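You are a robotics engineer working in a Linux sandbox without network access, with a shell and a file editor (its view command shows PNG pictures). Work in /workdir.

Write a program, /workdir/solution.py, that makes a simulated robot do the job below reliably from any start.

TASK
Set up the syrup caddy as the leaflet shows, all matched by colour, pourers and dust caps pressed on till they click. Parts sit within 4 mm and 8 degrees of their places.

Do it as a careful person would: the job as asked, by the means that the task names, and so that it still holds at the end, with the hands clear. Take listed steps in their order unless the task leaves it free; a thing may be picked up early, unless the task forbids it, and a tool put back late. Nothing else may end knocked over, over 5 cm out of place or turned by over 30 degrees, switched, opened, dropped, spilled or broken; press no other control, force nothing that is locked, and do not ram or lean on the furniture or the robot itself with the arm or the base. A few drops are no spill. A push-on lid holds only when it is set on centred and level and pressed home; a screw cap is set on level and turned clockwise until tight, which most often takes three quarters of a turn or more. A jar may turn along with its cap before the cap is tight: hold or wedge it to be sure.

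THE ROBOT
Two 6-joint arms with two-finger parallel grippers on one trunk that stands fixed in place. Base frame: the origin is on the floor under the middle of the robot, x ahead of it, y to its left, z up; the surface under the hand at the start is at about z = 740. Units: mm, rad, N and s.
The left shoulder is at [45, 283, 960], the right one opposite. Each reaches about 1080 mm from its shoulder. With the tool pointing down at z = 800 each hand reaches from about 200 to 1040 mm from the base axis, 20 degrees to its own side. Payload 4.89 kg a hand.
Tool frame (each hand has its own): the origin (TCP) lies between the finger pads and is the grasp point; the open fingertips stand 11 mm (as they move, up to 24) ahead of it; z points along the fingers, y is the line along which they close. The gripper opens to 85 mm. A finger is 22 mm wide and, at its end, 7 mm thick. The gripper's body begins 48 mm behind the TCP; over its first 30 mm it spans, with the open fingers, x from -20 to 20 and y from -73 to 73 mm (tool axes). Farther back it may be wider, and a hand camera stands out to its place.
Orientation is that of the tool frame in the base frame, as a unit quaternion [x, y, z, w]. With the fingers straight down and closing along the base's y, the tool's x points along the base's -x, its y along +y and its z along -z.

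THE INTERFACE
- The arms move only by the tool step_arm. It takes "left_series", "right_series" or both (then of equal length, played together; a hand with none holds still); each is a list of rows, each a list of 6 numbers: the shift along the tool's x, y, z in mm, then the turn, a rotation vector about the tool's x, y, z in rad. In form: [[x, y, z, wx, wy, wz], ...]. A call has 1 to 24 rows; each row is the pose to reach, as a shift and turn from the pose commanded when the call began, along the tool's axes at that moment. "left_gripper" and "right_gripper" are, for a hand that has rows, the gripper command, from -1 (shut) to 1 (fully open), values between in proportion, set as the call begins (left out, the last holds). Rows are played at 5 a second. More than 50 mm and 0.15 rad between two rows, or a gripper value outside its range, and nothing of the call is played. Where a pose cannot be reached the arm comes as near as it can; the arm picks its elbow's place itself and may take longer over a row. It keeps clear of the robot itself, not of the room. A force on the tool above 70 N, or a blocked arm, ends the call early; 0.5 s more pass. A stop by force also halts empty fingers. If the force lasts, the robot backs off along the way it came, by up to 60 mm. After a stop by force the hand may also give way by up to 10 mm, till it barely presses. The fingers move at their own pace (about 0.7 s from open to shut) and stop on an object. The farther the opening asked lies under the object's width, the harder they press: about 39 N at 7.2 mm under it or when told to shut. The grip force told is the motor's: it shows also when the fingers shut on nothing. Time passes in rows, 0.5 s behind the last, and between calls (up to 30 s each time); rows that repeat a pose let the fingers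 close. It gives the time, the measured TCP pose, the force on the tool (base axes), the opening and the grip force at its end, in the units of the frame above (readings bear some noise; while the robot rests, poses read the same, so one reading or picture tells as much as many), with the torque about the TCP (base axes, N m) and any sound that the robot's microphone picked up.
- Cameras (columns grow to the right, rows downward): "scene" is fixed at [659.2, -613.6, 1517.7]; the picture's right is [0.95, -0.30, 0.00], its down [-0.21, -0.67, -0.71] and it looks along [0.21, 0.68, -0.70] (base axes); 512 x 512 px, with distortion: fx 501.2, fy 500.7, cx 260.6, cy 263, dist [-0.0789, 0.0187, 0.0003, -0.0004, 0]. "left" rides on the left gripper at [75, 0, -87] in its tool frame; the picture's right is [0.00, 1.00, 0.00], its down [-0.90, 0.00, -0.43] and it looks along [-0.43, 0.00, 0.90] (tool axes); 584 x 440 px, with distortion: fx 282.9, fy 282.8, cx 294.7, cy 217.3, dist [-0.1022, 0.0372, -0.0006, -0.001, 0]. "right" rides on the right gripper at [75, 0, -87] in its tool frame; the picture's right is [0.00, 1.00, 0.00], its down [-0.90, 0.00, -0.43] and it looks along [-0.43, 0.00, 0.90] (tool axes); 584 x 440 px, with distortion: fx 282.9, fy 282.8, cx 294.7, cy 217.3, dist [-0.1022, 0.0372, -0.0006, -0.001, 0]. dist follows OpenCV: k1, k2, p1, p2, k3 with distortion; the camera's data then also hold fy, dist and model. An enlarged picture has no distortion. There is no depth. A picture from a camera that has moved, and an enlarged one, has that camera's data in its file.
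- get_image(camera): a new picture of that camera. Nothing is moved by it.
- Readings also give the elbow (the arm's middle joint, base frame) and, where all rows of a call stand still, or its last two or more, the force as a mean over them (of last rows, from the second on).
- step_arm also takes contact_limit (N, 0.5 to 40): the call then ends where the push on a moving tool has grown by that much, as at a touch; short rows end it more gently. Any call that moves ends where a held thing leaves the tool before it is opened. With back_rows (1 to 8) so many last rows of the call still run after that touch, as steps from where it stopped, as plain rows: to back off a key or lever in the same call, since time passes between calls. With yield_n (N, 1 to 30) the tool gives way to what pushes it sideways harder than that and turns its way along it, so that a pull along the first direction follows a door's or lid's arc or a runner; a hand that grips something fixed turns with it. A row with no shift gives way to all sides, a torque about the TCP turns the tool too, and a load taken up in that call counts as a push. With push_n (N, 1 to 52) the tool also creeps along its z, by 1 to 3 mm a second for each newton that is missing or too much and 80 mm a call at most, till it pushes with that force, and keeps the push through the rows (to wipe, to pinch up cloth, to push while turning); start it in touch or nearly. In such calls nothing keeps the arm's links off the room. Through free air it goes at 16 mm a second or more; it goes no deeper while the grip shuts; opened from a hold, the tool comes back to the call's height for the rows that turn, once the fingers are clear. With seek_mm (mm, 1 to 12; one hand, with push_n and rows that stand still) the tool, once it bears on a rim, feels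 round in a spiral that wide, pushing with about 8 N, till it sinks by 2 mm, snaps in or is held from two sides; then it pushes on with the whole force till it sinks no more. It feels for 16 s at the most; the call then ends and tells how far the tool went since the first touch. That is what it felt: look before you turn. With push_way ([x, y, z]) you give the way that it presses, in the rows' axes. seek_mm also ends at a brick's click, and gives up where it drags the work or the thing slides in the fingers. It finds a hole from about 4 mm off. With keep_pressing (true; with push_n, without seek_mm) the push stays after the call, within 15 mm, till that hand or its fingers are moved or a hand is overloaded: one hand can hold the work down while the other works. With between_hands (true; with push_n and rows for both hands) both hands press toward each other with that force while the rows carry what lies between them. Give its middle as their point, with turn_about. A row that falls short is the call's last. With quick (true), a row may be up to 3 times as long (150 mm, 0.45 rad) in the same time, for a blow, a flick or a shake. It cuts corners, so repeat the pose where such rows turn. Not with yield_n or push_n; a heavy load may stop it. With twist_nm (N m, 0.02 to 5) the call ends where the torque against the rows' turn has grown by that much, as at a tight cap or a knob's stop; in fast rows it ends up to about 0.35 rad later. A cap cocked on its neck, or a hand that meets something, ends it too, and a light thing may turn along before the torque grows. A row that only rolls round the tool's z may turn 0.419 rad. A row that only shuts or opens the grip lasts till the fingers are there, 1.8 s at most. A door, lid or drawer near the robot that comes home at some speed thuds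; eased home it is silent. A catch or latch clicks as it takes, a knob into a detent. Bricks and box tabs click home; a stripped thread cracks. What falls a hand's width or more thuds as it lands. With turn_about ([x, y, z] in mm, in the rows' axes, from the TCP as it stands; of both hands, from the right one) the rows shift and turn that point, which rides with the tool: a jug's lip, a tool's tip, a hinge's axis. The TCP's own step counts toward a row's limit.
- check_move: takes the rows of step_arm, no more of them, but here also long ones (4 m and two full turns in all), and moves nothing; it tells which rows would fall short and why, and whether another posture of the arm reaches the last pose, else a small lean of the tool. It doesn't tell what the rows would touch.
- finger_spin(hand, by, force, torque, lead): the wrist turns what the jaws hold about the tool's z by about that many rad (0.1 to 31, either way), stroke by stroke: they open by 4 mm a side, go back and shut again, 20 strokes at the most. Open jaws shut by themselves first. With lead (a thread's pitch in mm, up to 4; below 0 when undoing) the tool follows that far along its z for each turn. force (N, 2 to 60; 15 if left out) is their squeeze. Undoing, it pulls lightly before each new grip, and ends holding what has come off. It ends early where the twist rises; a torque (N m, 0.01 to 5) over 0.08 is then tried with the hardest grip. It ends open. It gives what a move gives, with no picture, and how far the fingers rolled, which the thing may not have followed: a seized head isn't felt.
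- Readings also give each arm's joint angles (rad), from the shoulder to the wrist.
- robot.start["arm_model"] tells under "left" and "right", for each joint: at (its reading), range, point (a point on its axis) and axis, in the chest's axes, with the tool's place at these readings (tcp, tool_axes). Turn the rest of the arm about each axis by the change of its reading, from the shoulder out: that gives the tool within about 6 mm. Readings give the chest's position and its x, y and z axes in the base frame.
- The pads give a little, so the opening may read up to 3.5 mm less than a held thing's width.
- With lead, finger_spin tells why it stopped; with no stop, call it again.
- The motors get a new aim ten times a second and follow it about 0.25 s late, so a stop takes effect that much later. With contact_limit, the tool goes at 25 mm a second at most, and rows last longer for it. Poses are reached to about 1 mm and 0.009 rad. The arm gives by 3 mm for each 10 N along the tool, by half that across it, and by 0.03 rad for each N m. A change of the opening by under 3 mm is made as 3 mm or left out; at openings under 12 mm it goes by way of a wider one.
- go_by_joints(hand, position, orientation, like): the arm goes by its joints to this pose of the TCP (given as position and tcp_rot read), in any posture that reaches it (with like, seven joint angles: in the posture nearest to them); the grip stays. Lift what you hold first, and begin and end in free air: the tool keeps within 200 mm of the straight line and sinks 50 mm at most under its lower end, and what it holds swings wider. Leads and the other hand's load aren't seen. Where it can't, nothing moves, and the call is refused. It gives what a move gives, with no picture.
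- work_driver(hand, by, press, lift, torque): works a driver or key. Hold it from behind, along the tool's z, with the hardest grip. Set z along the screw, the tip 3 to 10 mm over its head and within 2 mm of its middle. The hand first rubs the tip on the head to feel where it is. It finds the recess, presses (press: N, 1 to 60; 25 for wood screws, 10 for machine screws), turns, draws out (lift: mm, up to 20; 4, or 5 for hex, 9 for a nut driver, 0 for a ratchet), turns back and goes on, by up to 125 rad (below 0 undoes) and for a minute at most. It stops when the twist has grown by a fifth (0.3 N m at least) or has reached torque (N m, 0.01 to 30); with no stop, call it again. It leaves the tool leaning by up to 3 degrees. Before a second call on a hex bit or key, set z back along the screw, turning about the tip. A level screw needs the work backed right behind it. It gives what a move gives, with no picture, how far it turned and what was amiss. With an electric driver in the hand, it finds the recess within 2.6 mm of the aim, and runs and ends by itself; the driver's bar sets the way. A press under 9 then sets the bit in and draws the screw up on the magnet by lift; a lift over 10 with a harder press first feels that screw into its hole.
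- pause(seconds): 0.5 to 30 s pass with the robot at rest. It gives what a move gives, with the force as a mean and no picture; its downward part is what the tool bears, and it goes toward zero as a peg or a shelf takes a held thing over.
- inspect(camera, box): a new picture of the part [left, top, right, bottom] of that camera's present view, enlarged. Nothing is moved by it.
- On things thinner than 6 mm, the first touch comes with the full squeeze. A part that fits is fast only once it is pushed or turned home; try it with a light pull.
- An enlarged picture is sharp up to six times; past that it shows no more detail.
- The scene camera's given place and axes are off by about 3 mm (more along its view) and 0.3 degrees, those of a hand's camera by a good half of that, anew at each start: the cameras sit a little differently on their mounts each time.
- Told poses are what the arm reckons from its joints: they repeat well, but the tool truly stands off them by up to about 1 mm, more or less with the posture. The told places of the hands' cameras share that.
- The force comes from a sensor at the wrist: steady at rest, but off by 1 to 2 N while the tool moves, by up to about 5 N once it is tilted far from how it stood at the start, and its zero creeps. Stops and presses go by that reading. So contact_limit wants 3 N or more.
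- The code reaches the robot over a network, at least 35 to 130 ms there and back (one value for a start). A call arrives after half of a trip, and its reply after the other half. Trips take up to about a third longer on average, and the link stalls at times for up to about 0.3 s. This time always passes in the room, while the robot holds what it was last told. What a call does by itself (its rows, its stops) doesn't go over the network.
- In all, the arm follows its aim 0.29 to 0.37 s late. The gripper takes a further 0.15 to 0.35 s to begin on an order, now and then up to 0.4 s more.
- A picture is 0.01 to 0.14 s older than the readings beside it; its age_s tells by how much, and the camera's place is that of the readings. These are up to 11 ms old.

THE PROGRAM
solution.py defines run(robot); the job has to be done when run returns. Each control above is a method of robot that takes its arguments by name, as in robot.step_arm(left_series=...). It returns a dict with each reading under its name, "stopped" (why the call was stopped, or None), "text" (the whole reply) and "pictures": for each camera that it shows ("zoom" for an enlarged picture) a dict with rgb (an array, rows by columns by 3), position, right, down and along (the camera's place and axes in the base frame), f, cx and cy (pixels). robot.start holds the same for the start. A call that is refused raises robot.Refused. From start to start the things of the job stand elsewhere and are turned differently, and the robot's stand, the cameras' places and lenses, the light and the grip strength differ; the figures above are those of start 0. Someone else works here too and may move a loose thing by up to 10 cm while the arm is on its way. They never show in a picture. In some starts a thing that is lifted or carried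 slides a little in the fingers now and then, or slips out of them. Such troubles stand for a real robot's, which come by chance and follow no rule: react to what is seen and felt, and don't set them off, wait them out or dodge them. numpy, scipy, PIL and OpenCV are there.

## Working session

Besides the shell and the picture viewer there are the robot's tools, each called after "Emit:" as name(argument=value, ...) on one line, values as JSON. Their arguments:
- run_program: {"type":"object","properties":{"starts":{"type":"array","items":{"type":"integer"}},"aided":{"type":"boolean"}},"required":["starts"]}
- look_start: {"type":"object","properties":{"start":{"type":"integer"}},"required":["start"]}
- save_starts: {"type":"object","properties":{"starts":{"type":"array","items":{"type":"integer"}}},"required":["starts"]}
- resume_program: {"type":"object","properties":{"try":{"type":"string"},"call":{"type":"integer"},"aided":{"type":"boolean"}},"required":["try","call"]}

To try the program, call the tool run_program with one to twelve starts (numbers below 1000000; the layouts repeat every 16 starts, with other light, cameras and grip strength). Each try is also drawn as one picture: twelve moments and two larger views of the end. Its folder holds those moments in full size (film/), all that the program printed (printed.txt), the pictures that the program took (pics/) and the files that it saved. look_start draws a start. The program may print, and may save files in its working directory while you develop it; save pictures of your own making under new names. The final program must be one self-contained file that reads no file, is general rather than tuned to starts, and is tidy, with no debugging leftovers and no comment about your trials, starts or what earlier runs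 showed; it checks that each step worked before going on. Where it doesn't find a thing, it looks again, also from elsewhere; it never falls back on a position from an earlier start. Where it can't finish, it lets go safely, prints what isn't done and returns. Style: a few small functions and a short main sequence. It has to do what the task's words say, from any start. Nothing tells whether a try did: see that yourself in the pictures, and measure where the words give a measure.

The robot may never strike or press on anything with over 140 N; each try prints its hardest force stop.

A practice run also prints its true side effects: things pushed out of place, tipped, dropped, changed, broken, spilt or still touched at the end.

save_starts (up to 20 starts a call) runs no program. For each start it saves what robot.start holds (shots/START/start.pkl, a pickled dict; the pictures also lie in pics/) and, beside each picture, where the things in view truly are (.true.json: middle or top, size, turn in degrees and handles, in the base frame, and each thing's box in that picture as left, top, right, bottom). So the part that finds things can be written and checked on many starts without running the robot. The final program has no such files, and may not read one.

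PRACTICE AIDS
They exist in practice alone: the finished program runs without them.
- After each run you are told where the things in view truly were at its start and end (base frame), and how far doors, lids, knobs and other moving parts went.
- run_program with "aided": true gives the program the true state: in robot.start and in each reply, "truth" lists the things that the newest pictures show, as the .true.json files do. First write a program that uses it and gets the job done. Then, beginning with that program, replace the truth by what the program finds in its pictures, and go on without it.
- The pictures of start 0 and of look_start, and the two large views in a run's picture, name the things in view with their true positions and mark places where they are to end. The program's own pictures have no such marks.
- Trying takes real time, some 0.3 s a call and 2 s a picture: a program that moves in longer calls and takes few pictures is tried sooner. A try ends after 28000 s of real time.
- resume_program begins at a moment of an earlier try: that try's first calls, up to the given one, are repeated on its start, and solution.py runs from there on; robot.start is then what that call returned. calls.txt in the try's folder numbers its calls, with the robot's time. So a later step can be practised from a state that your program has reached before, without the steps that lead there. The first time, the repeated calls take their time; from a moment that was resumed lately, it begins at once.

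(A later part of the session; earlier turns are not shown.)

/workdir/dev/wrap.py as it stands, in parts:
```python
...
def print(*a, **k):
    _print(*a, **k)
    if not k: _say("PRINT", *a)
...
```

Emit:
run_program(starts=[48,49,50,51,52,53,54,55,56,57,58,59])

```text
start 48: the program ran to its end; ended at 791 s after 431 calls; force stops 0; side effects: none; picture: runs/026_start48/film.png
truly, at the start (base frame, mm): marble syrup caddy middle [872.0, 128.0, 757.0], turned -80.0 degrees; purple syrup bottle middle [726.0, 222.0, 799.0], turned -126.0 degrees; red syrup bottle middle [960.0, 441.0, 799.0], turned -71.0 degrees; blue syrup bottle middle [955.0, 357.0, 799.0], turned -69.0 degrees; yellow syrup bottle middle [845.0, 385.0, 799.0], turned -123.0 degrees; purple pourer middle [945.0, -251.0, 776.0], turned -92.0 degrees; purple dust cap middle [862.0, -165.0, 759.0], turned -123.0 degrees; red pourer middle [948.0, -135.0, 776.0], turned -92.0 degrees; red dust cap middle [823.0, -281.0, 759.0], turned -59.0 degrees; blue pourer middle [943.0, -309.0, 776.0], turned -92.0 degrees; blue dust cap middle [747.0, -44.0, 759.0], turned -71.0 degrees; yellow pourer middle [947.0, -193.0, 776.0], turned -92.0 degrees; yellow dust cap middle [716.0, -198.0, 759.0], turned -105.0 degrees
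truly, at the end (base frame, mm): marble syrup caddy middle [872.0, 128.0, 757.0], turned -80.0 degrees; purple syrup bottle middle [857.0, 246.0, 809.0], turned -79.0 degrees; red syrup bottle middle [870.0, 169.0, 809.0], turned -81.0 degrees; blue syrup bottle middle [884.0, 90.0, 809.0], turned -80.0 degrees; yellow syrup bottle middle [899.0, 11.0, 809.0], turned -80.0 degrees; purple pourer middle [857.0, 246.0, 882.0], turned -24.0 degrees; purple dust cap middle [857.0, 246.0, 901.0], turned -111.0 degrees; red pourer middle [870.0, 169.0, 882.0], turned -71.0 degrees; red dust cap middle [870.0, 169.0, 901.0], turned -32.0 degrees; blue pourer middle [884.0, 90.0, 882.0], turned -75.0 degrees; blue dust cap middle [884.0, 90.0, 901.0], turned -84.0 degrees; yellow pourer middle [899.0, 11.0, 882.0], turned -41.0 degrees; yellow dust cap middle [899.0, 11.0, 901.0], turned -117.0 degrees
the purple bottle: it slipped in the fingers
The caddy is set up.

start 49: the program ran to its end; ended at 712 s after 387 calls; force stops 0; side effects: none; picture: runs/026_start49/film.png
truly, at the start (base frame, mm): marble syrup caddy middle [851.0, 116.0, 757.0], turned -67.0 degrees; purple syrup bottle middle [818.0, 346.0, 799.0], turned -67.0 degrees; red syrup bottle middle [958.0, 489.0, 799.0], turned -111.0 degrees; blue syrup bottle middle [1005.0, 332.0, 799.0], turned -92.0 degrees; yellow syrup bottle middle [821.0, 448.0, 799.0], turned -79.0 degrees; purple pourer middle [917.0, -220.0, 776.0], turned -87.0 degrees; purple dust cap middle [748.0, -143.0, 759.0], turned -85.0 degrees; red pourer middle [911.0, -104.0, 776.0], turned -87.0 degrees; red dust cap middle [789.0, -245.0, 759.0], turned -100.0 degrees; blue pourer middle [920.0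, -278.0, 776.0], turned -87.0 degrees; blue dust cap middle [834.0, -97.0, 759.0], turned -103.0 degrees; yellow pourer middle [914.0, -162.0, 776.0], turned -87.0 degrees; yellow dust cap middle [850.0, -258.0, 759.0], turned -88.0 degrees; beech pourer rest middle [916.0, -191.0, 751.0], turned -87.0 degrees
truly, at the end (base frame, mm): marble syrup caddy middle [851.0, 116.0, 757.0], turned -67.0 degrees; purple syrup bottle middle [808.0, 229.0, 809.0], turned -67.0 degrees; red syrup bottle middle [839.0, 155.0, 809.0], turned -65.0 degrees; blue syrup bottle middle [873.0, 82.0, 809.0], turned -66.0 degrees; yellow syrup bottle middle [905.0, 10.0, 809.0], turned -66.0 degrees; purple pourer middle [808.0, 229.0, 882.0], turned -30.0 degrees; purple dust cap middle [808.0, 229.0, 901.0], turned -95.0 degrees; red pourer middle [839.0, 155.0, 882.0], turned -77.0 degrees; red dust cap middle [839.0, 155.0, 901.0], turned -78.0 degrees; blue pourer middle [873.0, 82.0, 882.0], turned -60.0 degrees; blue dust cap middle [873.0, 82.0, 901.0], turned -114.0 degrees; yellow pourer middle [905.0, 10.0, 882.0], turned -42.0 degrees; yellow dust cap middle [905.0, 10.0, 901.0], turned -64.0 degrees; beech pourer rest middle [916.0, -191.0, 751.0], turned -87.0 degrees
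The caddy is set up.

start 50: the program ran to its end; ended at 762 s after 443 calls; force stops 0; side effects: none; picture: runs/026_start50/film.png
truly, at the start (base frame, mm): marble syrup caddy middle [893.0, 135.0, 757.0], turned -102.0 degrees; purple syrup bottle middle [858.0, 374.0, 799.0], turned -85.0 degrees; red syrup bottle middle [961.0, 436.0, 799.0], turned -112.0 degrees; blue syrup bottle middle [972.0, 358.0, 799.0], turned -90.0 degrees; yellow syrup bottle middle [757.0, 338.0, 799.0], turned -71.0 degrees; purple pourer middle [930.0, -211.0, 776.0], turned -87.0 degrees; purple dust cap middle [749.0, -94.0, 759.0], turned -64.0 degrees; red pourer middle [924.0, -95.0, 776.0], turned -87.0 degrees; red dust cap middle [796.0, -160.0, 759.0], turned -124.0 degrees; blue pourer middle [933.0, -269.0, 776.0], turned -87.0 degrees; blue dust cap middle [727.0, -16.0, 759.0], turned -75.0 degrees; yellow pourer middle [927.0, -153.0, 776.0], turned -87.0 degrees; yellow dust cap middle [858.0, -127.0, 759.0], turned -89.0 degrees
truly, at the end (base frame, mm): marble syrup caddy middle [893.0, 135.0, 757.0], turned -102.0 degrees; purple syrup bottle middle [924.0, 251.0, 809.0], turned -101.0 degrees; red syrup bottle middle [907.0, 172.0, 809.0], turned -99.0 degrees; blue syrup bottle middle [892.0, 94.0, 809.0], turned -101.0 degrees; yellow syrup bottle middle [875.0, 16.0, 809.0], turned -104.0 degrees; purple pourer middle [924.0, 251.0, 882.0], turned -14.0 degrees; purple dust cap middle [924.0, 251.0, 901.0], turned -70.0 degrees; red pourer middle [907.0, 172.0, 882.0], turned -72.0 degrees; red dust cap middle [907.0, 172.0, 901.0], turned -137.0 degrees; blue pourer middle [892.0, 94.0, 882.0], turned -74.0 degrees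; blue dust cap middle [892.0, 94.0, 901.0], turned -87.0 degrees; yellow pourer middle [875.0, 16.0, 882.0], turned -39.0 degrees; yellow dust cap middle [875.0, 16.0, 901.0], turned -97.0 degrees; beech pourer rest middle [929.0, -181.0, 751.0], turned -87.0 degrees
the purple bottle: it slipped in the fingers
The caddy is set up.

start 51: the program ran to its end; ended at 741 s after 407 calls; force stops 0; side effects: none; picture: runs/026_start51/film.png
truly, at the start (base frame, mm): marble syrup caddy middle [868.0, 135.0, 757.0], turned -113.0 degrees; purple syrup bottle middle [818.0, 367.0, 799.0], turned -84.0 degrees; red syrup bottle middle [961.0, 448.0, 799.0], turned -87.0 degrees; blue syrup bottle middle [991.0, 365.0, 799.0], turned -100.0 degrees; yellow syrup bottle middle [915.0, 362.0, 799.0], turned -85.0 degrees; purple pourer middle [924.0, -259.0, 776.0], turned -98.0 degrees; purple dust cap middle [793.0, -114.0, 759.0], turned -110.0 degrees; red pourer middle [940.0, -144.0, 776.0], turned -98.0 degrees; red dust cap middle [813.0, -242.0, 759.0], turned -65.0 degrees; blue pourer middle [916.0, -316.0, 776.0], turned -98.0 degrees; blue dust cap middle [777.0, -65.0, 759.0], turned -67.0 degrees; yellow pourer middle [932.0, -201.0, 776.0], turned -98.0 degrees; yellow dust cap middle [851.0, -164.0, 759.0], turned -118.0 degrees; beech pourer rest middle [928.0, -230.0, 751.0], turned -98.0 degrees
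truly, at the end (base frame, mm): marble syrup caddy middle [868.0, 135.0, 757.0], turned -113.0 degrees; purple syrup bottle middle [921.0, 242.0, 809.0], turned -114.0 degrees; red syrup bottle middle [888.0, 169.0, 809.0], turned -114.0 degrees; blue syrup bottle middle [858.0, 97.0, 809.0], turned -114.0 degrees; yellow syrup bottle middle [826.0, 22.0, 809.0], turned -113.0 degrees; purple pourer middle [921.0, 242.0, 882.0], turned -30.0 degrees; purple dust cap middle [921.0, 242.0, 901.0], turned -119.0 degrees; red pourer middle [888.0, 169.0, 882.0], turned -62.0 degrees; red dust cap middle [888.0, 169.0, 901.0], turned -18.0 degrees; blue pourer middle [858.0, 97.0, 882.0], turned -86.0 degrees; blue dust cap middle [858.0, 97.0, 901.0], turned -69.0 degrees; yellow pourer middle [826.0, 22.0, 882.0], turned -47.0 degrees; yellow dust cap middle [826.0, 22.0, 901.0], turned -108.0 degrees; beech pourer rest middle [926.0, -232.0, 751.0], turned -98.0 degrees
The caddy is set up.

start 52: the program ran to its end; ended at 737 s after 403 calls; force stops 0; side effects: none; picture: runs/026_start52/film.png
truly, at the start (base frame, mm): marble syrup caddy middle [922.0, 129.0, 757.0], turned -96.0 degrees; purple syrup bottle middle [755.0, 250.0, 799.0], turned -95.0 degrees; red syrup bottle middle [1063.0, 450.0, 799.0], turned -81.0 degrees; blue syrup bottle middle [928.0, 351.0, 799.0], turned -83.0 degrees; yellow syrup bottle middle [968.0, 467.0, 799.0], turned -73.0 degrees; purple pourer middle [933.0, -257.0, 776.0], turned -99.0 degrees; purple dust cap middle [763.0, -54.0, 759.0], turned -119.0 degrees; red pourer middle [951.0, -142.0, 776.0], turned -99.0 degrees; red dust cap middle [844.0, -156.0, 759.0], turned -102.0 degrees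; blue pourer middle [925.0, -314.0, 776.0], turned -99.0 degrees; blue dust cap middle [851.0, -81.0, 759.0], turned -68.0 degrees; yellow pourer middle [942.0, -200.0, 776.0], turned -99.0 degrees; yellow dust cap middle [807.0, -211.0, 759.0], turned -78.0 degrees; beech pourer rest middle [938.0, -228.0, 751.0], turned -99.0 degrees
truly, at the end (base frame, mm): marble syrup caddy middle [922.0, 129.0, 757.0], turned -96.0 degrees; purple syrup bottle middle [941.0, 248.0, 809.0], turned -96.0 degrees; red syrup bottle middle [932.0, 169.0, 809.0], turned -97.0 degrees; blue syrup bottle middle [923.0, 88.0, 809.0], turned -96.0 degrees; yellow syrup bottle middle [914.0, 9.0, 809.0], turned -97.0 degrees; purple pourer middle [941.0, 248.0, 882.0], turned -6.0 degrees; purple dust cap middle [941.0, 248.0, 901.0], turned -125.0 degrees; red pourer middle [932.0, 169.0, 882.0], turned -63.0 degrees; red dust cap middle [932.0, 169.0, 901.0], turned -108.0 degrees; blue pourer middle [923.0, 88.0, 882.0], turned -78.0 degrees; blue dust cap middle [923.0, 88.0, 901.0], turned -70.0 degrees; yellow pourer middle [914.0, 9.0, 882.0], turned -45.0 degrees; yellow dust cap middle [914.0, 9.0, 901.0], turned -67.0 degrees
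The caddy is set up.

start 53: the program ran to its end; ended at 700 s after 388 calls; force stops 0; side effects: none; picture: runs/026_start53/film.png
truly, at the start (base frame, mm): marble syrup caddy middle [900.0, 135.0, 757.0], turned -78.0 degrees; purple syrup bottle middle [815.0, 361.0, 799.0], turned -75.0 degrees; red syrup bottle middle [995.0, 440.0, 799.0], turned -75.0 degrees; blue syrup bottle middle [901.0, 355.0, 799.0], turned -97.0 degrees; yellow syrup bottle middle [867.0, 469.0, 799.0], turned -71.0 degrees; purple pourer middle [961.0, -248.0, 776.0], turned -113.0 degrees; purple dust cap middle [752.0, -63.0, 759.0], turned -126.0 degrees; red pourer middle [1006.0, -141.0, 776.0], turned -113.0 degrees; red dust cap middle [770.0, -268.0, 759.0], turned -71.0 degrees; blue pourer middle [939.0, -302.0, 776.0], turned -113.0 degrees; blue dust cap middle [813.0, -90.0, 759.0], turned -109.0 degrees; yellow pourer middle [983.0, -195.0, 776.0], turned -113.0 degrees; yellow dust cap middle [806.0, -171.0, 759.0], turned -124.0 degrees
truly, at the end (base frame, mm): marble syrup caddy middle [900.0, 135.0, 757.0], turned -78.0 degrees; purple syrup bottle middle [882.0, 253.0, 809.0], turned -78.0 degrees; red syrup bottle middle [898.0, 175.0, 809.0], turned -79.0 degrees; blue syrup bottle middle [914.0, 98.0, 809.0], turned -77.0 degrees; yellow syrup bottle middle [930.0, 20.0, 809.0], turned -79.0 degrees; purple pourer middle [882.0, 253.0, 882.0], turned -68.0 degrees; purple dust cap middle [882.0, 253.0, 901.0], turned -134.0 degrees; red pourer middle [898.0, 175.0, 882.0], turned -71.0 degrees; red dust cap middle [898.0, 175.0, 901.0], turned -56.0 degrees; blue pourer middle [914.0, 98.0, 882.0], turned -92.0 degrees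; blue dust cap middle [914.0, 98.0, 901.0], turned -91.0 degrees; yellow pourer middle [930.0, 20.0, 882.0], turned -86.0 degrees; yellow dust cap middle [930.0, 20.0, 901.0], turned -113.0 degrees
The caddy is set up.

start 54: the program ran to its end; ended at 760 s after 425 calls; force stops 0; side effects: none; picture: runs/026_start54/film.png
truly, at the start (base frame, mm): marble syrup caddy middle [860.0, 118.0, 757.0], turned -106.0 degrees; purple syrup bottle middle [765.0, 367.0, 799.0], turned -69.0 degrees; red syrup bottle middle [1073.0, 427.0, 799.0], turned -62.0 degrees; blue syrup bottle middle [904.0, 362.0, 799.0], turned -101.0 degrees; yellow syrup bottle middle [863.0, 482.0, 799.0], turned -120.0 degrees; purple pourer middle [955.0, -243.0, 776.0], turned -73.0 degrees; purple dust cap middle [815.0, -157.0, 759.0], turned -93.0 degrees; red pourer middle [920.0, -132.0, 776.0], turned -73.0 degrees; red dust cap middle [787.0, -281.0, 759.0], turned -74.0 degrees; blue pourer middle [972.0, -299.0, 776.0], turned -73.0 degrees; blue dust cap middle [833.0, -103.0, 759.0], turned -113.0 degrees; yellow pourer middle [938.0, -188.0, 776.0], turned -73.0 degrees; yellow dust cap middle [774.0, -178.0, 759.0], turned -77.0 degrees
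truly, at the end (base frame, mm): marble syrup caddy middle [861.0, 118.0, 757.0], turned -106.0 degrees; purple syrup bottle middle [899.0, 231.0, 809.0], turned -104.0 degrees; red syrup bottle middle [877.0, 154.0, 809.0], turned -106.0 degrees; blue syrup bottle middle [856.0, 77.0, 809.0], turned -106.0 degrees; yellow syrup bottle middle [835.0, 0.0, 809.0], turned -106.0 degrees; purple pourer middle [899.0, 231.0, 882.0], turned -23.0 degrees; purple dust cap middle [899.0, 231.0, 901.0], turned -85.0 degrees; red pourer middle [877.0, 154.0, 882.0], turned -21.0 degrees; red dust cap middle [877.0, 154.0, 901.0], turned -51.0 degrees; blue pourer middle [856.0, 77.0, 882.0], turned -60.0 degrees; blue dust cap middle [856.0, 77.0, 901.0], turned -131.0 degrees; yellow pourer middle [835.0, 0.0, 882.0], turned -39.0 degrees; yellow dust cap middle [835.0, 0.0, 901.0], turned -90.0 degrees
the purple dust cap: it slipped in the fingers
The caddy is set up.

start 55: the program ran to its end; ended at 691 s after 400 calls; force stops 0; side effects: none; picture: runs/026_start55/film.png
truly, at the start (base frame, mm): marble syrup caddy middle [923.0, 118.0, 757.0], turned -86.0 degrees; purple syrup bottle middle [721.0, 227.0, 799.0], turned -117.0 degrees; red syrup bottle middle [856.0, 345.0, 799.0], turned -110.0 degrees; blue syrup bottle middle [953.0, 399.0, 799.0], turned -71.0 degrees; yellow syrup bottle middle [732.0, 448.0, 799.0], turned -92.0 degrees; purple pourer middle [934.0, -262.0, 776.0], turned -94.0 degrees; purple dust cap middle [720.0, -32.0, 759.0], turned -85.0 degrees; red pourer middle [942.0, -146.0, 776.0], turned -94.0 degrees; red dust cap middle [782.0, -267.0, 759.0], turned -117.0 degrees; blue pourer middle [930.0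, -320.0, 776.0], turned -94.0 degrees; blue dust cap middle [813.0, 21.0, 759.0], turned -59.0 degrees; yellow pourer middle [938.0, -204.0, 776.0], turned -94.0 degrees; yellow dust cap middle [859.0, -161.0, 759.0], turned -128.0 degrees; beech pourer rest middle [936.0, -233.0, 751.0], turned -94.0 degrees
truly, at the end (base frame, mm): marble syrup caddy middle [923.0, 118.0, 757.0], turned -86.0 degrees; purple syrup bottle middle [920.0, 237.0, 809.0], turned -86.0 degrees; red syrup bottle middle [925.0, 158.0, 809.0], turned -85.0 degrees; blue syrup bottle middle [931.0, 78.0, 809.0], turned -87.0 degrees; yellow syrup bottle middle [936.0, -1.0, 809.0], turned -86.0 degrees; purple pourer middle [920.0, 237.0, 882.0], turned -52.0 degrees; purple dust cap middle [920.0, 237.0, 901.0], turned -94.0 degrees; red pourer middle [925.0, 158.0, 882.0], turned -34.0 degrees; red dust cap middle [925.0, 158.0, 901.0], turned -100.0 degrees; blue pourer middle [931.0, 78.0, 882.0], turned -72.0 degrees; blue dust cap middle [931.0, 78.0, 901.0], turned -70.0 degrees; yellow pourer middle [936.0, -1.0, 882.0], turned -40.0 degrees; yellow dust cap middle [936.0, -1.0, 901.0], turned -116.0 degrees
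The caddy is set up.

start 56: the program ran to its end; ended at 731 s after 396 calls; force stops 0; side effects: none; picture: runs/026_start56/film.png
truly, at the start (base frame, mm): marble syrup caddy middle [837.0, 134.0, 757.0], turned -106.0 degrees; purple syrup bottle middle [803.0, 357.0, 799.0], turned -109.0 degrees; red syrup bottle middle [980.0, 445.0, 799.0], turned -86.0 degrees; blue syrup bottle middle [1005.0, 317.0, 799.0], turned -67.0 degrees; yellow syrup bottle middle [791.0, 476.0, 799.0], turned -65.0 degrees; purple pourer middle [929.0, -197.0, 776.0], turned -82.0 degrees; purple dust cap middle [759.0, -80.0, 759.0], turned -108.0 degrees; red pourer middle [913.0, -82.0, 776.0], turned -82.0 degrees; red dust cap middle [830.0, -282.0, 759.0], turned -71.0 degrees; blue pourer middle [938.0, -254.0, 776.0], turned -82.0 degrees; blue dust cap middle [844.0, -70.0, 759.0], turned -109.0 degrees; yellow pourer middle [921.0, -140.0, 776.0], turned -82.0 degrees; yellow dust cap middle [817.0, -158.0, 759.0], turned -57.0 degrees
truly, at the end (base frame, mm): marble syrup caddy middle [837.0, 134.0, 757.0], turned -106.0 degrees; purple syrup bottle middle [876.0, 247.0, 809.0], turned -107.0 degrees; red syrup bottle middle [855.0, 170.0, 809.0], turned -108.0 degrees; blue syrup bottle middle [832.0, 94.0, 809.0], turned -106.0 degrees; yellow syrup bottle middle [809.0, 18.0, 809.0], turned -106.0 degrees; purple pourer middle [876.0, 247.0, 882.0], turned -23.0 degrees; purple dust cap middle [876.0, 247.0, 901.0], turned -117.0 degrees; red pourer middle [855.0, 170.0, 882.0], turned -28.0 degrees; red dust cap middle [855.0, 170.0, 901.0], turned -54.0 degrees; blue pourer middle [832.0, 94.0, 882.0], turned -71.0 degrees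; blue dust cap middle [832.0, 94.0, 901.0], turned -124.0 degrees; yellow pourer middle [809.0, 18.0, 882.0], turned -41.0 degrees; yellow dust cap middle [809.0, 18.0, 901.0], turned -45.0 degrees; beech pourer rest middle [925.0, -169.0, 751.0], turned -82.0 degrees
The caddy is set up.

start 57: the program ran to its end; ended at 728 s after 412 calls; force stops 0; side effects: none; picture: runs/026_start57/film.png
truly, at the start (base frame, mm): marble syrup caddy middle [869.0, 136.0, 757.0], turned -102.0 degrees; purple syrup bottle middle [770.0, 366.0, 799.0], turned -98.0 degrees; red syrup bottle middle [1024.0, 441.0, 799.0], turned -88.0 degrees; blue syrup bottle middle [873.0, 369.0, 799.0], turned -65.0 degrees; yellow syrup bottle middle [860.0, 480.0, 799.0], turned -80.0 degrees; purple pourer middle [929.0, -254.0, 776.0], turned -101.0 degrees; purple dust cap middle [735.0, -123.0, 759.0], turned -120.0 degrees; red pourer middle [950.0, -140.0, 776.0], turned -101.0 degrees; red dust cap middle [783.0, -205.0, 759.0], turned -56.0 degrees; blue pourer middle [918.0, -311.0, 776.0], turned -101.0 degrees; blue dust cap middle [729.0, -20.0, 759.0], turned -98.0 degrees; yellow pourer middle [940.0, -197.0, 776.0], turned -101.0 degrees; yellow dust cap middle [830.0, -110.0, 759.0], turned -65.0 degrees
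truly, at the end (base frame, mm): marble syrup caddy middle [869.0, 136.0, 757.0], turned -102.0 degrees; purple syrup bottle middle [901.0, 251.0, 809.0], turned -102.0 degrees; red syrup bottle middle [883.0, 173.0, 809.0], turned -103.0 degrees; blue syrup bottle middle [867.0, 94.0, 809.0], turned -101.0 degrees; yellow syrup bottle middle [851.0, 16.0, 809.0], turned -103.0 degrees; purple pourer middle [901.0, 251.0, 882.0], turned -20.0 degrees; purple dust cap middle [901.0, 251.0, 901.0], turned -126.0 degrees; red pourer middle [883.0, 173.0, 882.0], turned -80.0 degrees; red dust cap middle [883.0, 173.0, 901.0], turned -61.0 degrees; blue pourer middle [867.0, 94.0, 882.0], turned -89.0 degrees; blue dust cap middle [867.0, 94.0, 901.0], turned -109.0 degrees; yellow pourer middle [851.0, 16.0, 882.0], turned -47.0 degrees; yellow dust cap middle [851.0, 16.0, 901.0], turned -76.0 degrees; beech pourer rest middle [934.0, -225.0, 751.0], turned -101.0 degrees
The caddy is set up.

start 58: the program ran to its end; ended at 748 s after 415 calls; force stops 0; side effects: none; picture: runs/026_start58/film.png
truly, at the start (base frame, mm): marble syrup caddy middle [852.0, 137.0, 757.0], turned -113.0 degrees; purple syrup bottle middle [861.0, 359.0, 799.0], turned -114.0 degrees; red syrup bottle middle [991.0, 442.0, 799.0], turned -73.0 degrees; blue syrup bottle middle [1025.0, 362.0, 799.0], turned -72.0 degrees; yellow syrup bottle middle [877.0, 487.0, 799.0], turned -53.0 degrees; purple pourer middle [917.0, -221.0, 776.0], turned -93.0 degrees; purple dust cap middle [767.0, -86.0, 759.0], turned -124.0 degrees; red pourer middle [924.0, -105.0, 776.0], turned -93.0 degrees; red dust cap middle [753.0, -261.0, 759.0], turned -101.0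 degrees; blue pourer middle [913.0, -279.0, 776.0], turned -93.0 degrees; blue dust cap middle [852.0, -66.0, 759.0], turned -72.0 degrees; yellow pourer middle [920.0, -163.0, 776.0], turned -93.0 degrees; yellow dust cap middle [842.0, -174.0, 759.0], turned -116.0 degrees
truly, at the end (base frame, mm): marble syrup caddy middle [852.0, 137.0, 757.0], turned -113.0 degrees; purple syrup bottle middle [905.0, 245.0, 809.0], turned -113.0 degrees; red syrup bottle middle [874.0, 171.0, 809.0], turned -114.0 degrees; blue syrup bottle middle [842.0, 99.0, 809.0], turned -113.0 degrees; yellow syrup bottle middle [811.0, 26.0, 809.0], turned -112.0 degrees; purple pourer middle [905.0, 245.0, 882.0], turned -9.0 degrees; purple dust cap middle [905.0, 245.0, 901.0], turned -134.0 degrees; red pourer middle [874.0, 171.0, 882.0], turned -42.0 degrees; red dust cap middle [874.0, 171.0, 901.0], turned -73.0 degrees; blue pourer middle [842.0, 99.0, 882.0], turned -81.0 degrees; blue dust cap middle [842.0, 99.0, 901.0], turned -98.0 degrees; yellow pourer middle [811.0, 26.0, 882.0], turned -43.0 degrees; yellow dust cap middle [811.0, 26.0, 901.0], turned -104.0 degrees; beech pourer rest middle [919.0, -192.0, 751.0], turned -93.0 degrees
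The caddy is set up.

start 59: the program ran to its end; ended at 748 s after 404 calls; force stops 0; side effects: none; picture: runs/026_start59/film.png
truly, at the start (base frame, mm): marble syrup caddy middle [927.0, 138.0, 757.0], turned -104.0 degrees; purple syrup bottle middle [746.0, 263.0, 799.0], turned -58.0 degrees; red syrup bottle middle [1056.0, 458.0, 799.0], turned -122.0 degrees; blue syrup bottle middle [940.0, 404.0, 799.0], turned -73.0 degrees; yellow syrup bottle middle [805.0, 402.0, 799.0], turned -69.0 degrees; purple pourer middle [947.0, -211.0, 776.0], turned -103.0 degrees; purple dust cap middle [875.0, -149.0, 759.0], turned -75.0 degrees; red pourer middle [974.0, -98.0, 776.0], turned -103.0 degrees; red dust cap middle [753.0, -158.0, 759.0], turned -98.0 degrees; blue pourer middle [933.0, -268.0, 776.0], turned -103.0 degrees; blue dust cap middle [857.0, -88.0, 759.0], turned -104.0 degrees; yellow pourer middle [960.0, -155.0, 776.0], turned -103.0 degrees; yellow dust cap middle [786.0, -221.0, 759.0], turned -120.0 degrees
truly, at the end (base frame, mm): marble syrup caddy middle [927.0, 138.0, 757.0], turned -104.0 degrees; purple syrup bottle middle [962.0, 253.0, 809.0], turned -103.0 degrees; red syrup bottle middle [943.0, 175.0, 809.0], turned -103.0 degrees; blue syrup bottle middle [923.0, 98.0, 809.0], turned -105.0 degrees; yellow syrup bottle middle [904.0, 20.0, 809.0], turned -104.0 degrees; purple pourer middle [962.0, 253.0, 882.0], turned -25.0 degrees; purple dust cap middle [962.0, 253.0, 901.0], turned -58.0 degrees; red pourer middle [943.0, 175.0, 882.0], turned -83.0 degrees; red dust cap middle [943.0, 175.0, 901.0], turned -109.0 degrees; blue pourer middle [923.0, 98.0, 882.0], turned -79.0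 degrees; blue dust cap middle [923.0, 98.0, 901.0], turned -109.0 degrees; yellow pourer middle [904.0, 20.0, 882.0], turned -85.0 degrees; yellow dust cap middle [904.0, 20.0, 901.0], turned -109.0 degrees
The caddy is set up.
```

```bash
cd /workdir && cp solution.py keep/v2.py && ls runs/026_start54 && head -5 runs/026_start54/calls.txt | cut -c1-250; for s in 48 49 50 51 52 53 54 55 56 57 58 59; do echo -n "$s snaps: $(grep -c snap runs/026_start$s/calls.txt) "; grep -i -c "thud" runs/026_start$s/calls.txt; done; grep -n -i "left the tool\|thud" runs/026_start*/calls.txt | cut -c1-260; grep -n "_say\|DROP\|truth\|open(" solution.py
python3 - <<'E'
import numpy as np
D={48:((872,128,-80),[(857,246,-79),(870,169,-81),(884,90,-80),(899,11,-80)]),
49:((851,116,-67),[(808,229,-67),(839,155,-65),(873,82,-66),(905,10,-66)]),
50:((893,135,-102),[(924,251,-101),(907,172,-99),(892,94,-101),(875,16,-104)]),
51:((868,135,-113),[(921,242,-114),(888,169,-114),(858,97,-114),(826,22,-113)]),
52:((922,129,-96),[(941,248,-96),(932,169,-97),(923,88,-96),(914,9,-97)]),
53:((900,135,-78),[(882,253,-78),(898,175,-79),(914,98,-77),(930,20,-79)]),
54:((861,118,-106),[(899,231,-104),(877,154,-106),(856,77,-106),(835,0,-106)]),
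55:((923,118,-86),[(920,237,-86),(925,158,-85),(931,78,-87),(936,-1,-86)]),
56:((837,134,-106),[(876,247,-107),(855,170,-108),(832,94,-106),(809,18,-106)]),
57:((869,136,-102),[(901,251,-102),(883,173,-103),(867,94,-101),(851,16,-103)]),
58:((852,137,-113),[(905,245,-113),(874,171,-114),(842,99,-113),(811,26,-112)]),
59:((927,138,-104),[(962,253,-103),(943,175,-103),(923,98,-105),(904,20,-104)])}
for s,((x,y,a),B) in D.items():
    h=np.radians(a+90);R=np.array([[np.cos(h),-np.sin(h)],[np.sin(h),np.cos(h)]])
    print(s,'mm %.1f'%max(np.linalg.norm((x,y)+R@(6,w)-b[:2]) for w,b in zip((120,40,-40,-120),B)),'deg',max(abs(b[2]-a) for b in B))
E
```

```text
calls.txt
film
film.png
pics
printed.txt
solution.py
1 3.7 s step_arm
2 7.4 s step_arm
3 11.1 s step_arm
4 14.8 s step_arm
5 14.9 s get_image
48 snaps: 0 0
49 snaps: 0 0
50 snaps: 0 0
51 snaps: 0 0
52 snaps: 0 0
53 snaps: 0 0
54 snaps: 0 0
55 snaps: 0 0
56 snaps: 0 0
57 snaps: 0 0
58 snaps: 0 0
59 snaps: 0 0
48 mm 1.2 deg 1
49 mm 2.6 deg 2
50 mm 1.6 deg 3
51 mm 1.3 deg 1
52 mm 1.4 deg 1
53 mm 1.4 deg 1
54 mm 1.6 deg 2
55 mm 1.4 deg 1
56 mm 1.4 deg 2
57 mm 1.7 deg 1
58 mm 1.8 deg 1
59 mm 0.6 deg 1
```

View /workdir/runs/026_start54/film.png

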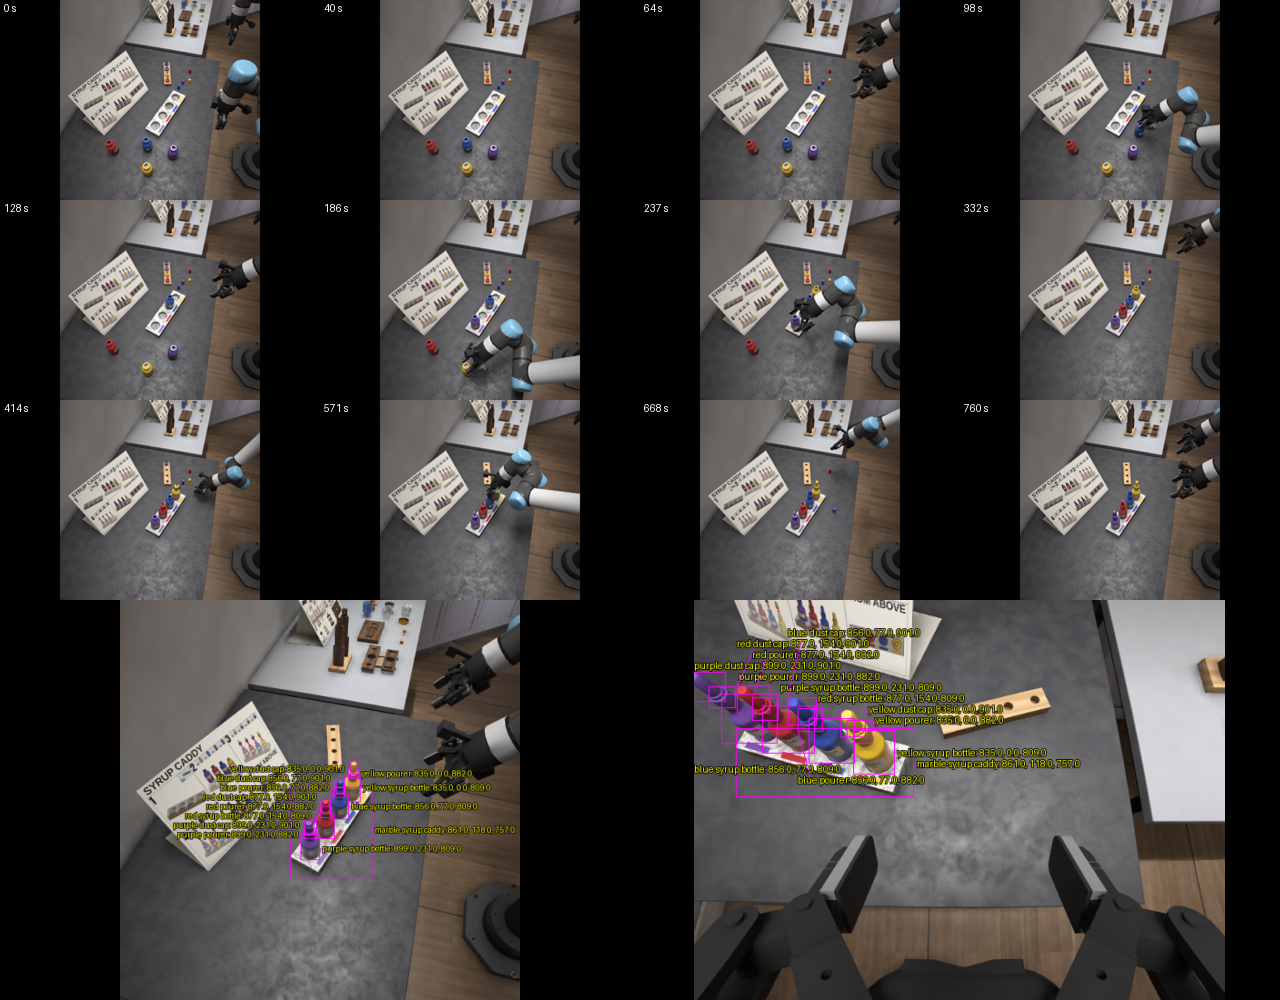

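Emit:
run_program(starts=[60,61,62,63,1005,2014,3007,4012])

```text
start 60: the program ran to its end; ended at 723 s after 403 calls; force stops 0; side effects: none; picture: runs/027_start60/film.png
truly, at the start (base frame, mm): marble syrup caddy middle [888.0, 139.0, 757.0], turned -85.0 degrees; purple syrup bottle middle [767.0, 301.0, 799.0], turned -105.0 degrees; red syrup bottle middle [950.0, 464.0, 799.0], turned -65.0 degrees; blue syrup bottle middle [916.0, 374.0, 799.0], turned -86.0 degrees; yellow syrup bottle middle [826.0, 463.0, 799.0], turned -95.0 degrees; purple pourer middle [965.0, -234.0, 776.0], turned -91.0 degrees; purple dust cap middle [802.0, -79.0, 759.0], turned -86.0 degrees; red pourer middle [967.0, -118.0, 776.0], turned -91.0 degrees; red dust cap middle [770.0, -159.0, 759.0], turned -118.0 degrees; blue pourer middle [964.0, -292.0, 776.0], turned -91.0 degrees; blue dust cap middle [745.0, -34.0, 759.0], turned -71.0 degrees; yellow pourer middle [966.0, -176.0, 776.0], turned -91.0 degrees; yellow dust cap middle [870.0, -133.0, 759.0], turned -69.0 degrees
truly, at the end (base frame, mm): marble syrup caddy middle [888.0, 139.0, 757.0], turned -85.0 degrees; purple syrup bottle middle [882.0, 259.0, 809.0], turned -84.0 degrees; red syrup bottle middle [891.0, 180.0, 809.0], turned -85.0 degrees; blue syrup bottle middle [898.0, 98.0, 809.0], turned -84.0 degrees; yellow syrup bottle middle [905.0, 20.0, 809.0], turned -85.0 degrees; purple pourer middle [882.0, 259.0, 882.0], turned -52.0 degrees; purple dust cap middle [882.0, 259.0, 901.0], turned -98.0 degrees; red pourer middle [891.0, 180.0, 882.0], turned -59.0 degrees; red dust cap middle [891.0, 180.0, 901.0], turned -130.0 degrees; blue pourer middle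 [898.0, 98.0, 882.0], turned -76.0 degrees; blue dust cap middle [898.0, 98.0, 901.0], turned -83.0 degrees; yellow pourer middle [905.0, 20.0, 882.0], turned -49.0 degrees; yellow dust cap middle [905.0, 20.0, 901.0], turned -57.0 degrees
The caddy is set up.

start 61: the program ran to its end; ended at 674 s after 392 calls; force stops 0; side effects: none; picture: runs/027_start61/film.png
truly, at the start (base frame, mm): marble syrup caddy middle [891.0, 129.0, 757.0], turned -81.0 degrees; purple syrup bottle middle [766.0, 321.0, 799.0], turned -89.0 degrees; red syrup bottle middle [948.0, 473.0, 799.0], turned -77.0 degrees; blue syrup bottle middle [992.0, 353.0, 799.0], turned -64.0 degrees; yellow syrup bottle middle [843.0, 446.0, 799.0], turned -54.0 degrees; purple pourer middle [927.0, -216.0, 776.0], turned -103.0 degrees; purple dust cap middle [777.0, -143.0, 759.0], turned -88.0 degrees; red pourer middle [953.0, -103.0, 776.0], turned -103.0 degrees; red dust cap middle [854.0, -175.0, 759.0], turned -96.0 degrees; blue pourer middle [914.0, -272.0, 776.0], turned -103.0 degrees; blue dust cap middle [757.0, -36.0, 759.0], turned -90.0 degrees; yellow pourer middle [940.0, -159.0, 776.0], turned -103.0 degrees; yellow dust cap middle [785.0, -216.0, 759.0], turned -68.0 degrees
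truly, at the end (base frame, mm): marble syrup caddy middle [891.0, 129.0, 757.0], turned -81.0 degrees; purple syrup bottle middle [880.0, 248.0, 809.0], turned -80.0 degrees; red syrup bottle middle [891.0, 168.0, 809.0], turned -81.0 degrees; blue syrup bottle middle [903.0, 90.0, 809.0], turned -83.0 degrees; yellow syrup bottle middle [916.0, 11.0, 809.0], turned -83.0 degrees; purple pourer middle [880.0, 248.0, 882.0], turned -59.0 degrees; purple dust cap middle [880.0, 248.0, 901.0], turned -94.0 degrees; red pourer middle [891.0, 168.0, 882.0], turned -85.0 degrees; red dust cap middle [891.0, 168.0, 901.0], turned -87.0 degrees; blue pourer middle [903.0, 90.0, 882.0], turned -85.0 degrees; blue dust cap middle [903.0, 90.0, 901.0], turned -101.0 degrees; yellow pourer middle [916.0, 11.0, 882.0], turned -87.0 degrees; yellow dust cap middle [916.0, 11.0, 901.0], turned -57.0 degrees; beech pourer rest middle [935.0, -183.0, 751.0], turned -103.0 degrees
the blue dust cap: it isn't where it was seen
The caddy is set up.

start 62: the program ran to its end; ended at 736 s after 426 calls; force stops 0; side effects: none; picture: runs/027_start62/film.png
truly, at the start (base frame, mm): marble syrup caddy middle [919.0, 143.0, 757.0], turned -87.0 degrees; purple syrup bottle middle [800.0, 260.0, 799.0], turned -125.0 degrees; red syrup bottle middle [1052.0, 418.0, 799.0], turned -101.0 degrees; blue syrup bottle middle [925.0, 368.0, 799.0], turned -101.0 degrees; yellow syrup bottle middle [824.0, 411.0, 799.0], turned -70.0 degrees; purple pourer middle [935.0, -232.0, 776.0], turned -87.0 degrees; purple dust cap middle [733.0, -127.0, 759.0], turned -81.0 degrees; red pourer middle [930.0, -116.0, 776.0], turned -87.0 degrees; red dust cap middle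 [813.0, -252.0, 759.0], turned -95.0 degrees; blue pourer middle [938.0, -290.0, 776.0], turned -87.0 degrees; blue dust cap middle [806.0, -23.0, 759.0], turned -103.0 degrees; yellow pourer middle [932.0, -174.0, 776.0], turned -87.0 degrees; yellow dust cap middle [833.0, -159.0, 759.0], turned -103.0 degrees
truly, at the end (base frame, mm): marble syrup caddy middle [919.0, 143.0, 757.0], turned -87.0 degrees; purple syrup bottle middle [919.0, 263.0, 809.0], turned -86.0 degrees; red syrup bottle middle [924.0, 185.0, 809.0], turned -86.0 degrees; blue syrup bottle middle [928.0, 103.0, 809.0], turned -86.0 degrees; yellow syrup bottle middle [933.0, 24.0, 809.0], turned -86.0 degrees; purple pourer middle [919.0, 263.0, 882.0], turned -49.0 degrees; purple dust cap middle [919.0, 263.0, 901.0], turned -87.0 degrees; red pourer middle [924.0, 185.0, 882.0], turned -72.0 degrees; red dust cap middle [924.0, 185.0, 901.0], turned -67.0 degrees; blue pourer middle [928.0, 103.0, 882.0], turned -69.0 degrees; blue dust cap middle [928.0, 103.0, 901.0], turned -100.0 degrees; yellow pourer middle [933.0, 24.0, 882.0], turned -39.0 degrees; yellow dust cap middle [933.0, 24.0, 901.0], turned -91.0 degrees; beech pourer rest middle [934.0, -203.0, 751.0], turned -87.0 degrees
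the blue dust cap: it isn't where it was seen
The caddy is set up.

start 63: the program ran to its end; ended at 766 s after 430 calls; force stops 0; side effects: none; picture: runs/027_start63/film.png
truly, at the start (base frame, mm): marble syrup caddy middle [862.0, 139.0, 757.0], turned -76.0 degrees; purple syrup bottle middle [873.0, 360.0, 799.0], turned -64.0 degrees; red syrup bottle middle [1022.0, 442.0, 799.0], turned -58.0 degrees; blue syrup bottle middle [1034.0, 315.0, 799.0], turned -94.0 degrees; yellow syrup bottle middle [872.0, 472.0, 799.0], turned -101.0 degrees; purple pourer middle [936.0, -246.0, 776.0], turned -79.0 degrees; purple dust cap middle [773.0, -150.0, 759.0], turned -96.0 degrees; red pourer middle [913.0, -132.0, 776.0], turned -79.0 degrees; red dust cap middle [803.0, -277.0, 759.0], turned -102.0 degrees; blue pourer middle [947.0, -303.0, 776.0], turned -79.0 degrees; blue dust cap middle [789.0, -78.0, 759.0], turned -76.0 degrees; yellow pourer middle [925.0, -189.0, 776.0], turned -79.0 degrees; yellow dust cap middle [754.0, -230.0, 759.0], turned -94.0 degrees
truly, at the end (base frame, mm): marble syrup caddy middle [862.0, 139.0, 757.0], turned -76.0 degrees; purple syrup bottle middle [839.0, 256.0, 809.0], turned -75.0 degrees; red syrup bottle middle [857.0, 179.0, 809.0], turned -78.0 degrees; blue syrup bottle middle [877.0, 100.0, 809.0], turned -76.0 degrees; yellow syrup bottle middle [896.0, 23.0, 809.0], turned -76.0 degrees; purple pourer middle [839.0, 256.0, 882.0], turned -22.0 degrees; purple dust cap middle [839.0, 256.0, 901.0], turned -94.0 degrees; red pourer middle [857.0, 179.0, 882.0], turned -28.0 degrees; red dust cap middle [857.0, 179.0, 901.0], turned -76.0 degrees; blue pourer middle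 [877.0, 100.0, 882.0], turned -55.0 degrees; blue dust cap middle [877.0, 100.0, 901.0], turned -65.0 degrees; yellow pourer middle [896.0, 23.0, 882.0], turned -43.0 degrees; yellow dust cap middle [896.0, 23.0, 901.0], turned -77.0 degrees; beech pourer rest middle [931.0, -216.0, 751.0], turned -79.0 degrees
the yellow bottle: it slipped in the fingers
The caddy is set up.

start 1005: the program ran to its end; ended at 673 s after 380 calls; force stops 0; side effects: none; picture: runs/027_start1005/film.png
truly, at the start (base frame, mm): marble syrup caddy middle [891.0, 129.0, 757.0], turned -81.0 degrees; purple syrup bottle middle [766.0, 321.0, 799.0], turned -89.0 degrees; red syrup bottle middle [948.0, 473.0, 799.0], turned -77.0 degrees; blue syrup bottle middle [992.0, 353.0, 799.0], turned -64.0 degrees; yellow syrup bottle middle [843.0, 446.0, 799.0], turned -54.0 degrees; purple pourer middle [927.0, -216.0, 776.0], turned -103.0 degrees; purple dust cap middle [777.0, -143.0, 759.0], turned -88.0 degrees; red pourer middle [953.0, -103.0, 776.0], turned -103.0 degrees; red dust cap middle [854.0, -175.0, 759.0], turned -96.0 degrees; blue pourer middle [914.0, -272.0, 776.0], turned -103.0 degrees; blue dust cap middle [757.0, -36.0, 759.0], turned -90.0 degrees; yellow pourer middle [940.0, -159.0, 776.0], turned -103.0 degrees; yellow dust cap middle [785.0, -216.0, 759.0], turned -68.0 degrees; beech pourer rest middle [933.0, -188.0, 751.0], turned -103.0 degrees
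truly, at the end (base frame, mm): marble syrup caddy middle [891.0, 129.0, 757.0], turned -81.0 degrees; purple syrup bottle middle [879.0, 249.0, 809.0], turned -81.0 degrees; red syrup bottle middle [891.0, 170.0, 809.0], turned -82.0 degrees; blue syrup bottle middle [902.0, 91.0, 809.0], turned -80.0 degrees; yellow syrup bottle middle [914.0, 12.0, 809.0], turned -82.0 degrees; purple pourer middle [879.0, 249.0, 882.0], turned -67.0 degrees; purple dust cap middle [879.0, 249.0, 901.0], turned -94.0 degrees; red pourer middle [891.0, 170.0, 882.0], turned -58.0 degrees; red dust cap middle [891.0, 170.0, 901.0], turned -87.0 degrees; blue pourer middle [902.0, 91.0, 882.0], turned -85.0 degrees; blue dust cap middle [902.0, 91.0, 901.0], turned -102.0 degrees; yellow pourer middle [914.0, 12.0, 882.0], turned -51.0 degrees; yellow dust cap middle [914.0, 12.0, 901.0], turned -56.0 degrees; beech pourer rest middle [934.0, -187.0, 751.0], turned -103.0 degrees
The caddy is set up.

start 2014: the program ran to its end; ended at 740 s after 403 calls; force stops 0; side effects: none; picture: runs/027_start2014/film.png
truly, at the start (base frame, mm): marble syrup caddy middle [919.0, 143.0, 757.0], turned -87.0 degrees; purple syrup bottle middle [800.0, 260.0, 799.0], turned -125.0 degrees; red syrup bottle middle [1052.0, 418.0, 799.0], turned -101.0 degrees; blue syrup bottle middle [925.0, 368.0, 799.0], turned -101.0 degrees; yellow syrup bottle middle [824.0, 411.0, 799.0], turned -70.0 degrees; purple pourer middle [935.0, -232.0, 776.0], turned -87.0 degrees; purple dust cap middle [733.0, -127.0, 759.0], turned -81.0 degrees; red pourer middle [930.0, -116.0, 776.0], turned -87.0 degrees; red dust cap middle [813.0, -252.0, 759.0], turned -95.0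 degrees; blue pourer middle [938.0, -290.0, 776.0], turned -87.0 degrees; blue dust cap middle [806.0, -23.0, 759.0], turned -103.0 degrees; yellow pourer middle [932.0, -174.0, 776.0], turned -87.0 degrees; yellow dust cap middle [833.0, -159.0, 759.0], turned -103.0 degrees
truly, at the end (base frame, mm): marble syrup caddy middle [919.0, 143.0, 757.0], turned -87.0 degrees; purple syrup bottle middle [918.0, 263.0, 809.0], turned -86.0 degrees; red syrup bottle middle [923.0, 184.0, 809.0], turned -86.0 degrees; blue syrup bottle middle [928.0, 103.0, 809.0], turned -86.0 degrees; yellow syrup bottle middle [932.0, 24.0, 809.0], turned -87.0 degrees; purple pourer middle [918.0, 263.0, 882.0], turned -45.0 degrees; purple dust cap middle [918.0, 263.0, 901.0], turned -87.0 degrees; red pourer middle [923.0, 184.0, 882.0], turned -63.0 degrees; red dust cap middle [923.0, 184.0, 901.0], turned -71.0 degrees; blue pourer middle [928.0, 103.0, 882.0], turned -66.0 degrees; blue dust cap middle [928.0, 103.0, 901.0], turned -114.0 degrees; yellow pourer middle [932.0, 24.0, 882.0], turned -41.0 degrees; yellow dust cap middle [932.0, 24.0, 901.0], turned -90.0 degrees; beech pourer rest middle [934.0, -203.0, 751.0], turned -87.0 degrees
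The caddy is set up.

start 3007: the program ran to its end; ended at 900 s after 492 calls; force stops 0; side effects: none; picture: runs/027_start3007/film.png
truly, at the start (base frame, mm): marble syrup caddy middle [862.0, 138.0, 757.0], turned -76.0 degrees; purple syrup bottle middle [873.0, 360.0, 799.0], turned -64.0 degrees; red syrup bottle middle [1022.0, 442.0, 799.0], turned -58.0 degrees; blue syrup bottle middle [1034.0, 315.0, 799.0], turned -94.0 degrees; yellow syrup bottle middle [872.0, 472.0, 799.0], turned -102.0 degrees; purple pourer middle [936.0, -247.0, 776.0], turned -79.0 degrees; purple dust cap middle [773.0, -150.0, 759.0], turned -96.0 degrees; red pourer middle [913.0, -133.0, 776.0], turned -79.0 degrees; red dust cap middle [803.0, -278.0, 759.0], turned -102.0 degrees; blue pourer middle [947.0, -304.0, 776.0], turned -79.0 degrees; blue dust cap middle [789.0, -78.0, 759.0], turned -76.0 degrees; yellow pourer middle [924.0, -190.0, 776.0], turned -79.0 degrees; yellow dust cap middle [754.0, -230.0, 759.0], turned -94.0 degrees; beech pourer rest middle [930.0, -218.0, 751.0], turned -79.0 degrees
truly, at the end (base frame, mm): marble syrup caddy middle [862.0, 138.0, 757.0], turned -76.0 degrees; purple syrup bottle middle [839.0, 256.0, 809.0], turned -76.0 degrees; red syrup bottle middle [858.0, 178.0, 809.0], turned -78.0 degrees; blue syrup bottle middle [877.0, 101.0, 809.0], turned -76.0 degrees; yellow syrup bottle middle [898.0, 24.0, 809.0], turned -76.0 degrees; purple pourer middle [839.0, 256.0, 882.0], turned -24.0 degrees; purple dust cap middle [839.0, 256.0, 901.0], turned -92.0 degrees; red pourer middle [858.0, 178.0, 882.0], turned -28.0 degrees; red dust cap middle [858.0, 178.0, 901.0], turned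 -77.0 degrees; blue pourer middle [877.0, 101.0, 882.0], turned -55.0 degrees; blue dust cap middle [877.0, 101.0, 901.0], turned -66.0 degrees; yellow pourer middle [898.0, 24.0, 882.0], turned -36.0 degrees; yellow dust cap middle [898.0, 24.0, 901.0], turned -76.0 degrees; beech pourer rest middle [933.0, -215.0, 751.0], turned -80.0 degrees
the red bottle: it slipped in the fingers
the yellow dust cap: it isn't where it was seen
The caddy is set up.

start 4012: the program ran to its end; ended at 745 s after 405 calls; force stops 0; side effects: none; picture: runs/027_start4012/film.png
truly, at the start (base frame, mm): marble syrup caddy middle [888.0, 139.0, 757.0], turned -85.0 degrees; purple syrup bottle middle [767.0, 301.0, 799.0], turned -105.0 degrees; red syrup bottle middle [950.0, 464.0, 799.0], turned -65.0 degrees; blue syrup bottle middle [916.0, 374.0, 799.0], turned -86.0 degrees; yellow syrup bottle middle [826.0, 463.0, 799.0], turned -95.0 degrees; purple pourer middle [965.0, -234.0, 776.0], turned -91.0 degrees; purple dust cap middle [802.0, -79.0, 759.0], turned -86.0 degrees; red pourer middle [967.0, -118.0, 776.0], turned -91.0 degrees; red dust cap middle [770.0, -159.0, 759.0], turned -118.0 degrees; blue pourer middle [964.0, -292.0, 776.0], turned -91.0 degrees; blue dust cap middle [745.0, -34.0, 759.0], turned -71.0 degrees; yellow pourer middle [966.0, -176.0, 776.0], turned -91.0 degrees; yellow dust cap middle [870.0, -133.0, 759.0], turned -69.0 degrees
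truly, at the end (base frame, mm): marble syrup caddy middle [888.0, 139.0, 757.0], turned -85.0 degrees; purple syrup bottle middle [882.0, 259.0, 809.0], turned -84.0 degrees; red syrup bottle middle [890.0, 179.0, 809.0], turned -86.0 degrees; blue syrup bottle middle [899.0, 99.0, 809.0], turned -84.0 degrees; yellow syrup bottle middle [906.0, 20.0, 809.0], turned -88.0 degrees; purple pourer middle [882.0, 259.0, 882.0], turned -49.0 degrees; purple dust cap middle [882.0, 259.0, 901.0], turned -101.0 degrees; red pourer middle [890.0, 179.0, 882.0], turned -58.0 degrees; red dust cap middle [890.0, 179.0, 901.0], turned -131.0 degrees; blue pourer middle [899.0, 99.0, 882.0], turned -77.0 degrees; blue dust cap middle [899.0, 99.0, 901.0], turned -83.0 degrees; yellow pourer middle [906.0, 20.0, 882.0], turned -49.0 degrees; yellow dust cap middle [906.0, 20.0, 901.0], turned -56.0 degrees
The caddy is set up.
```

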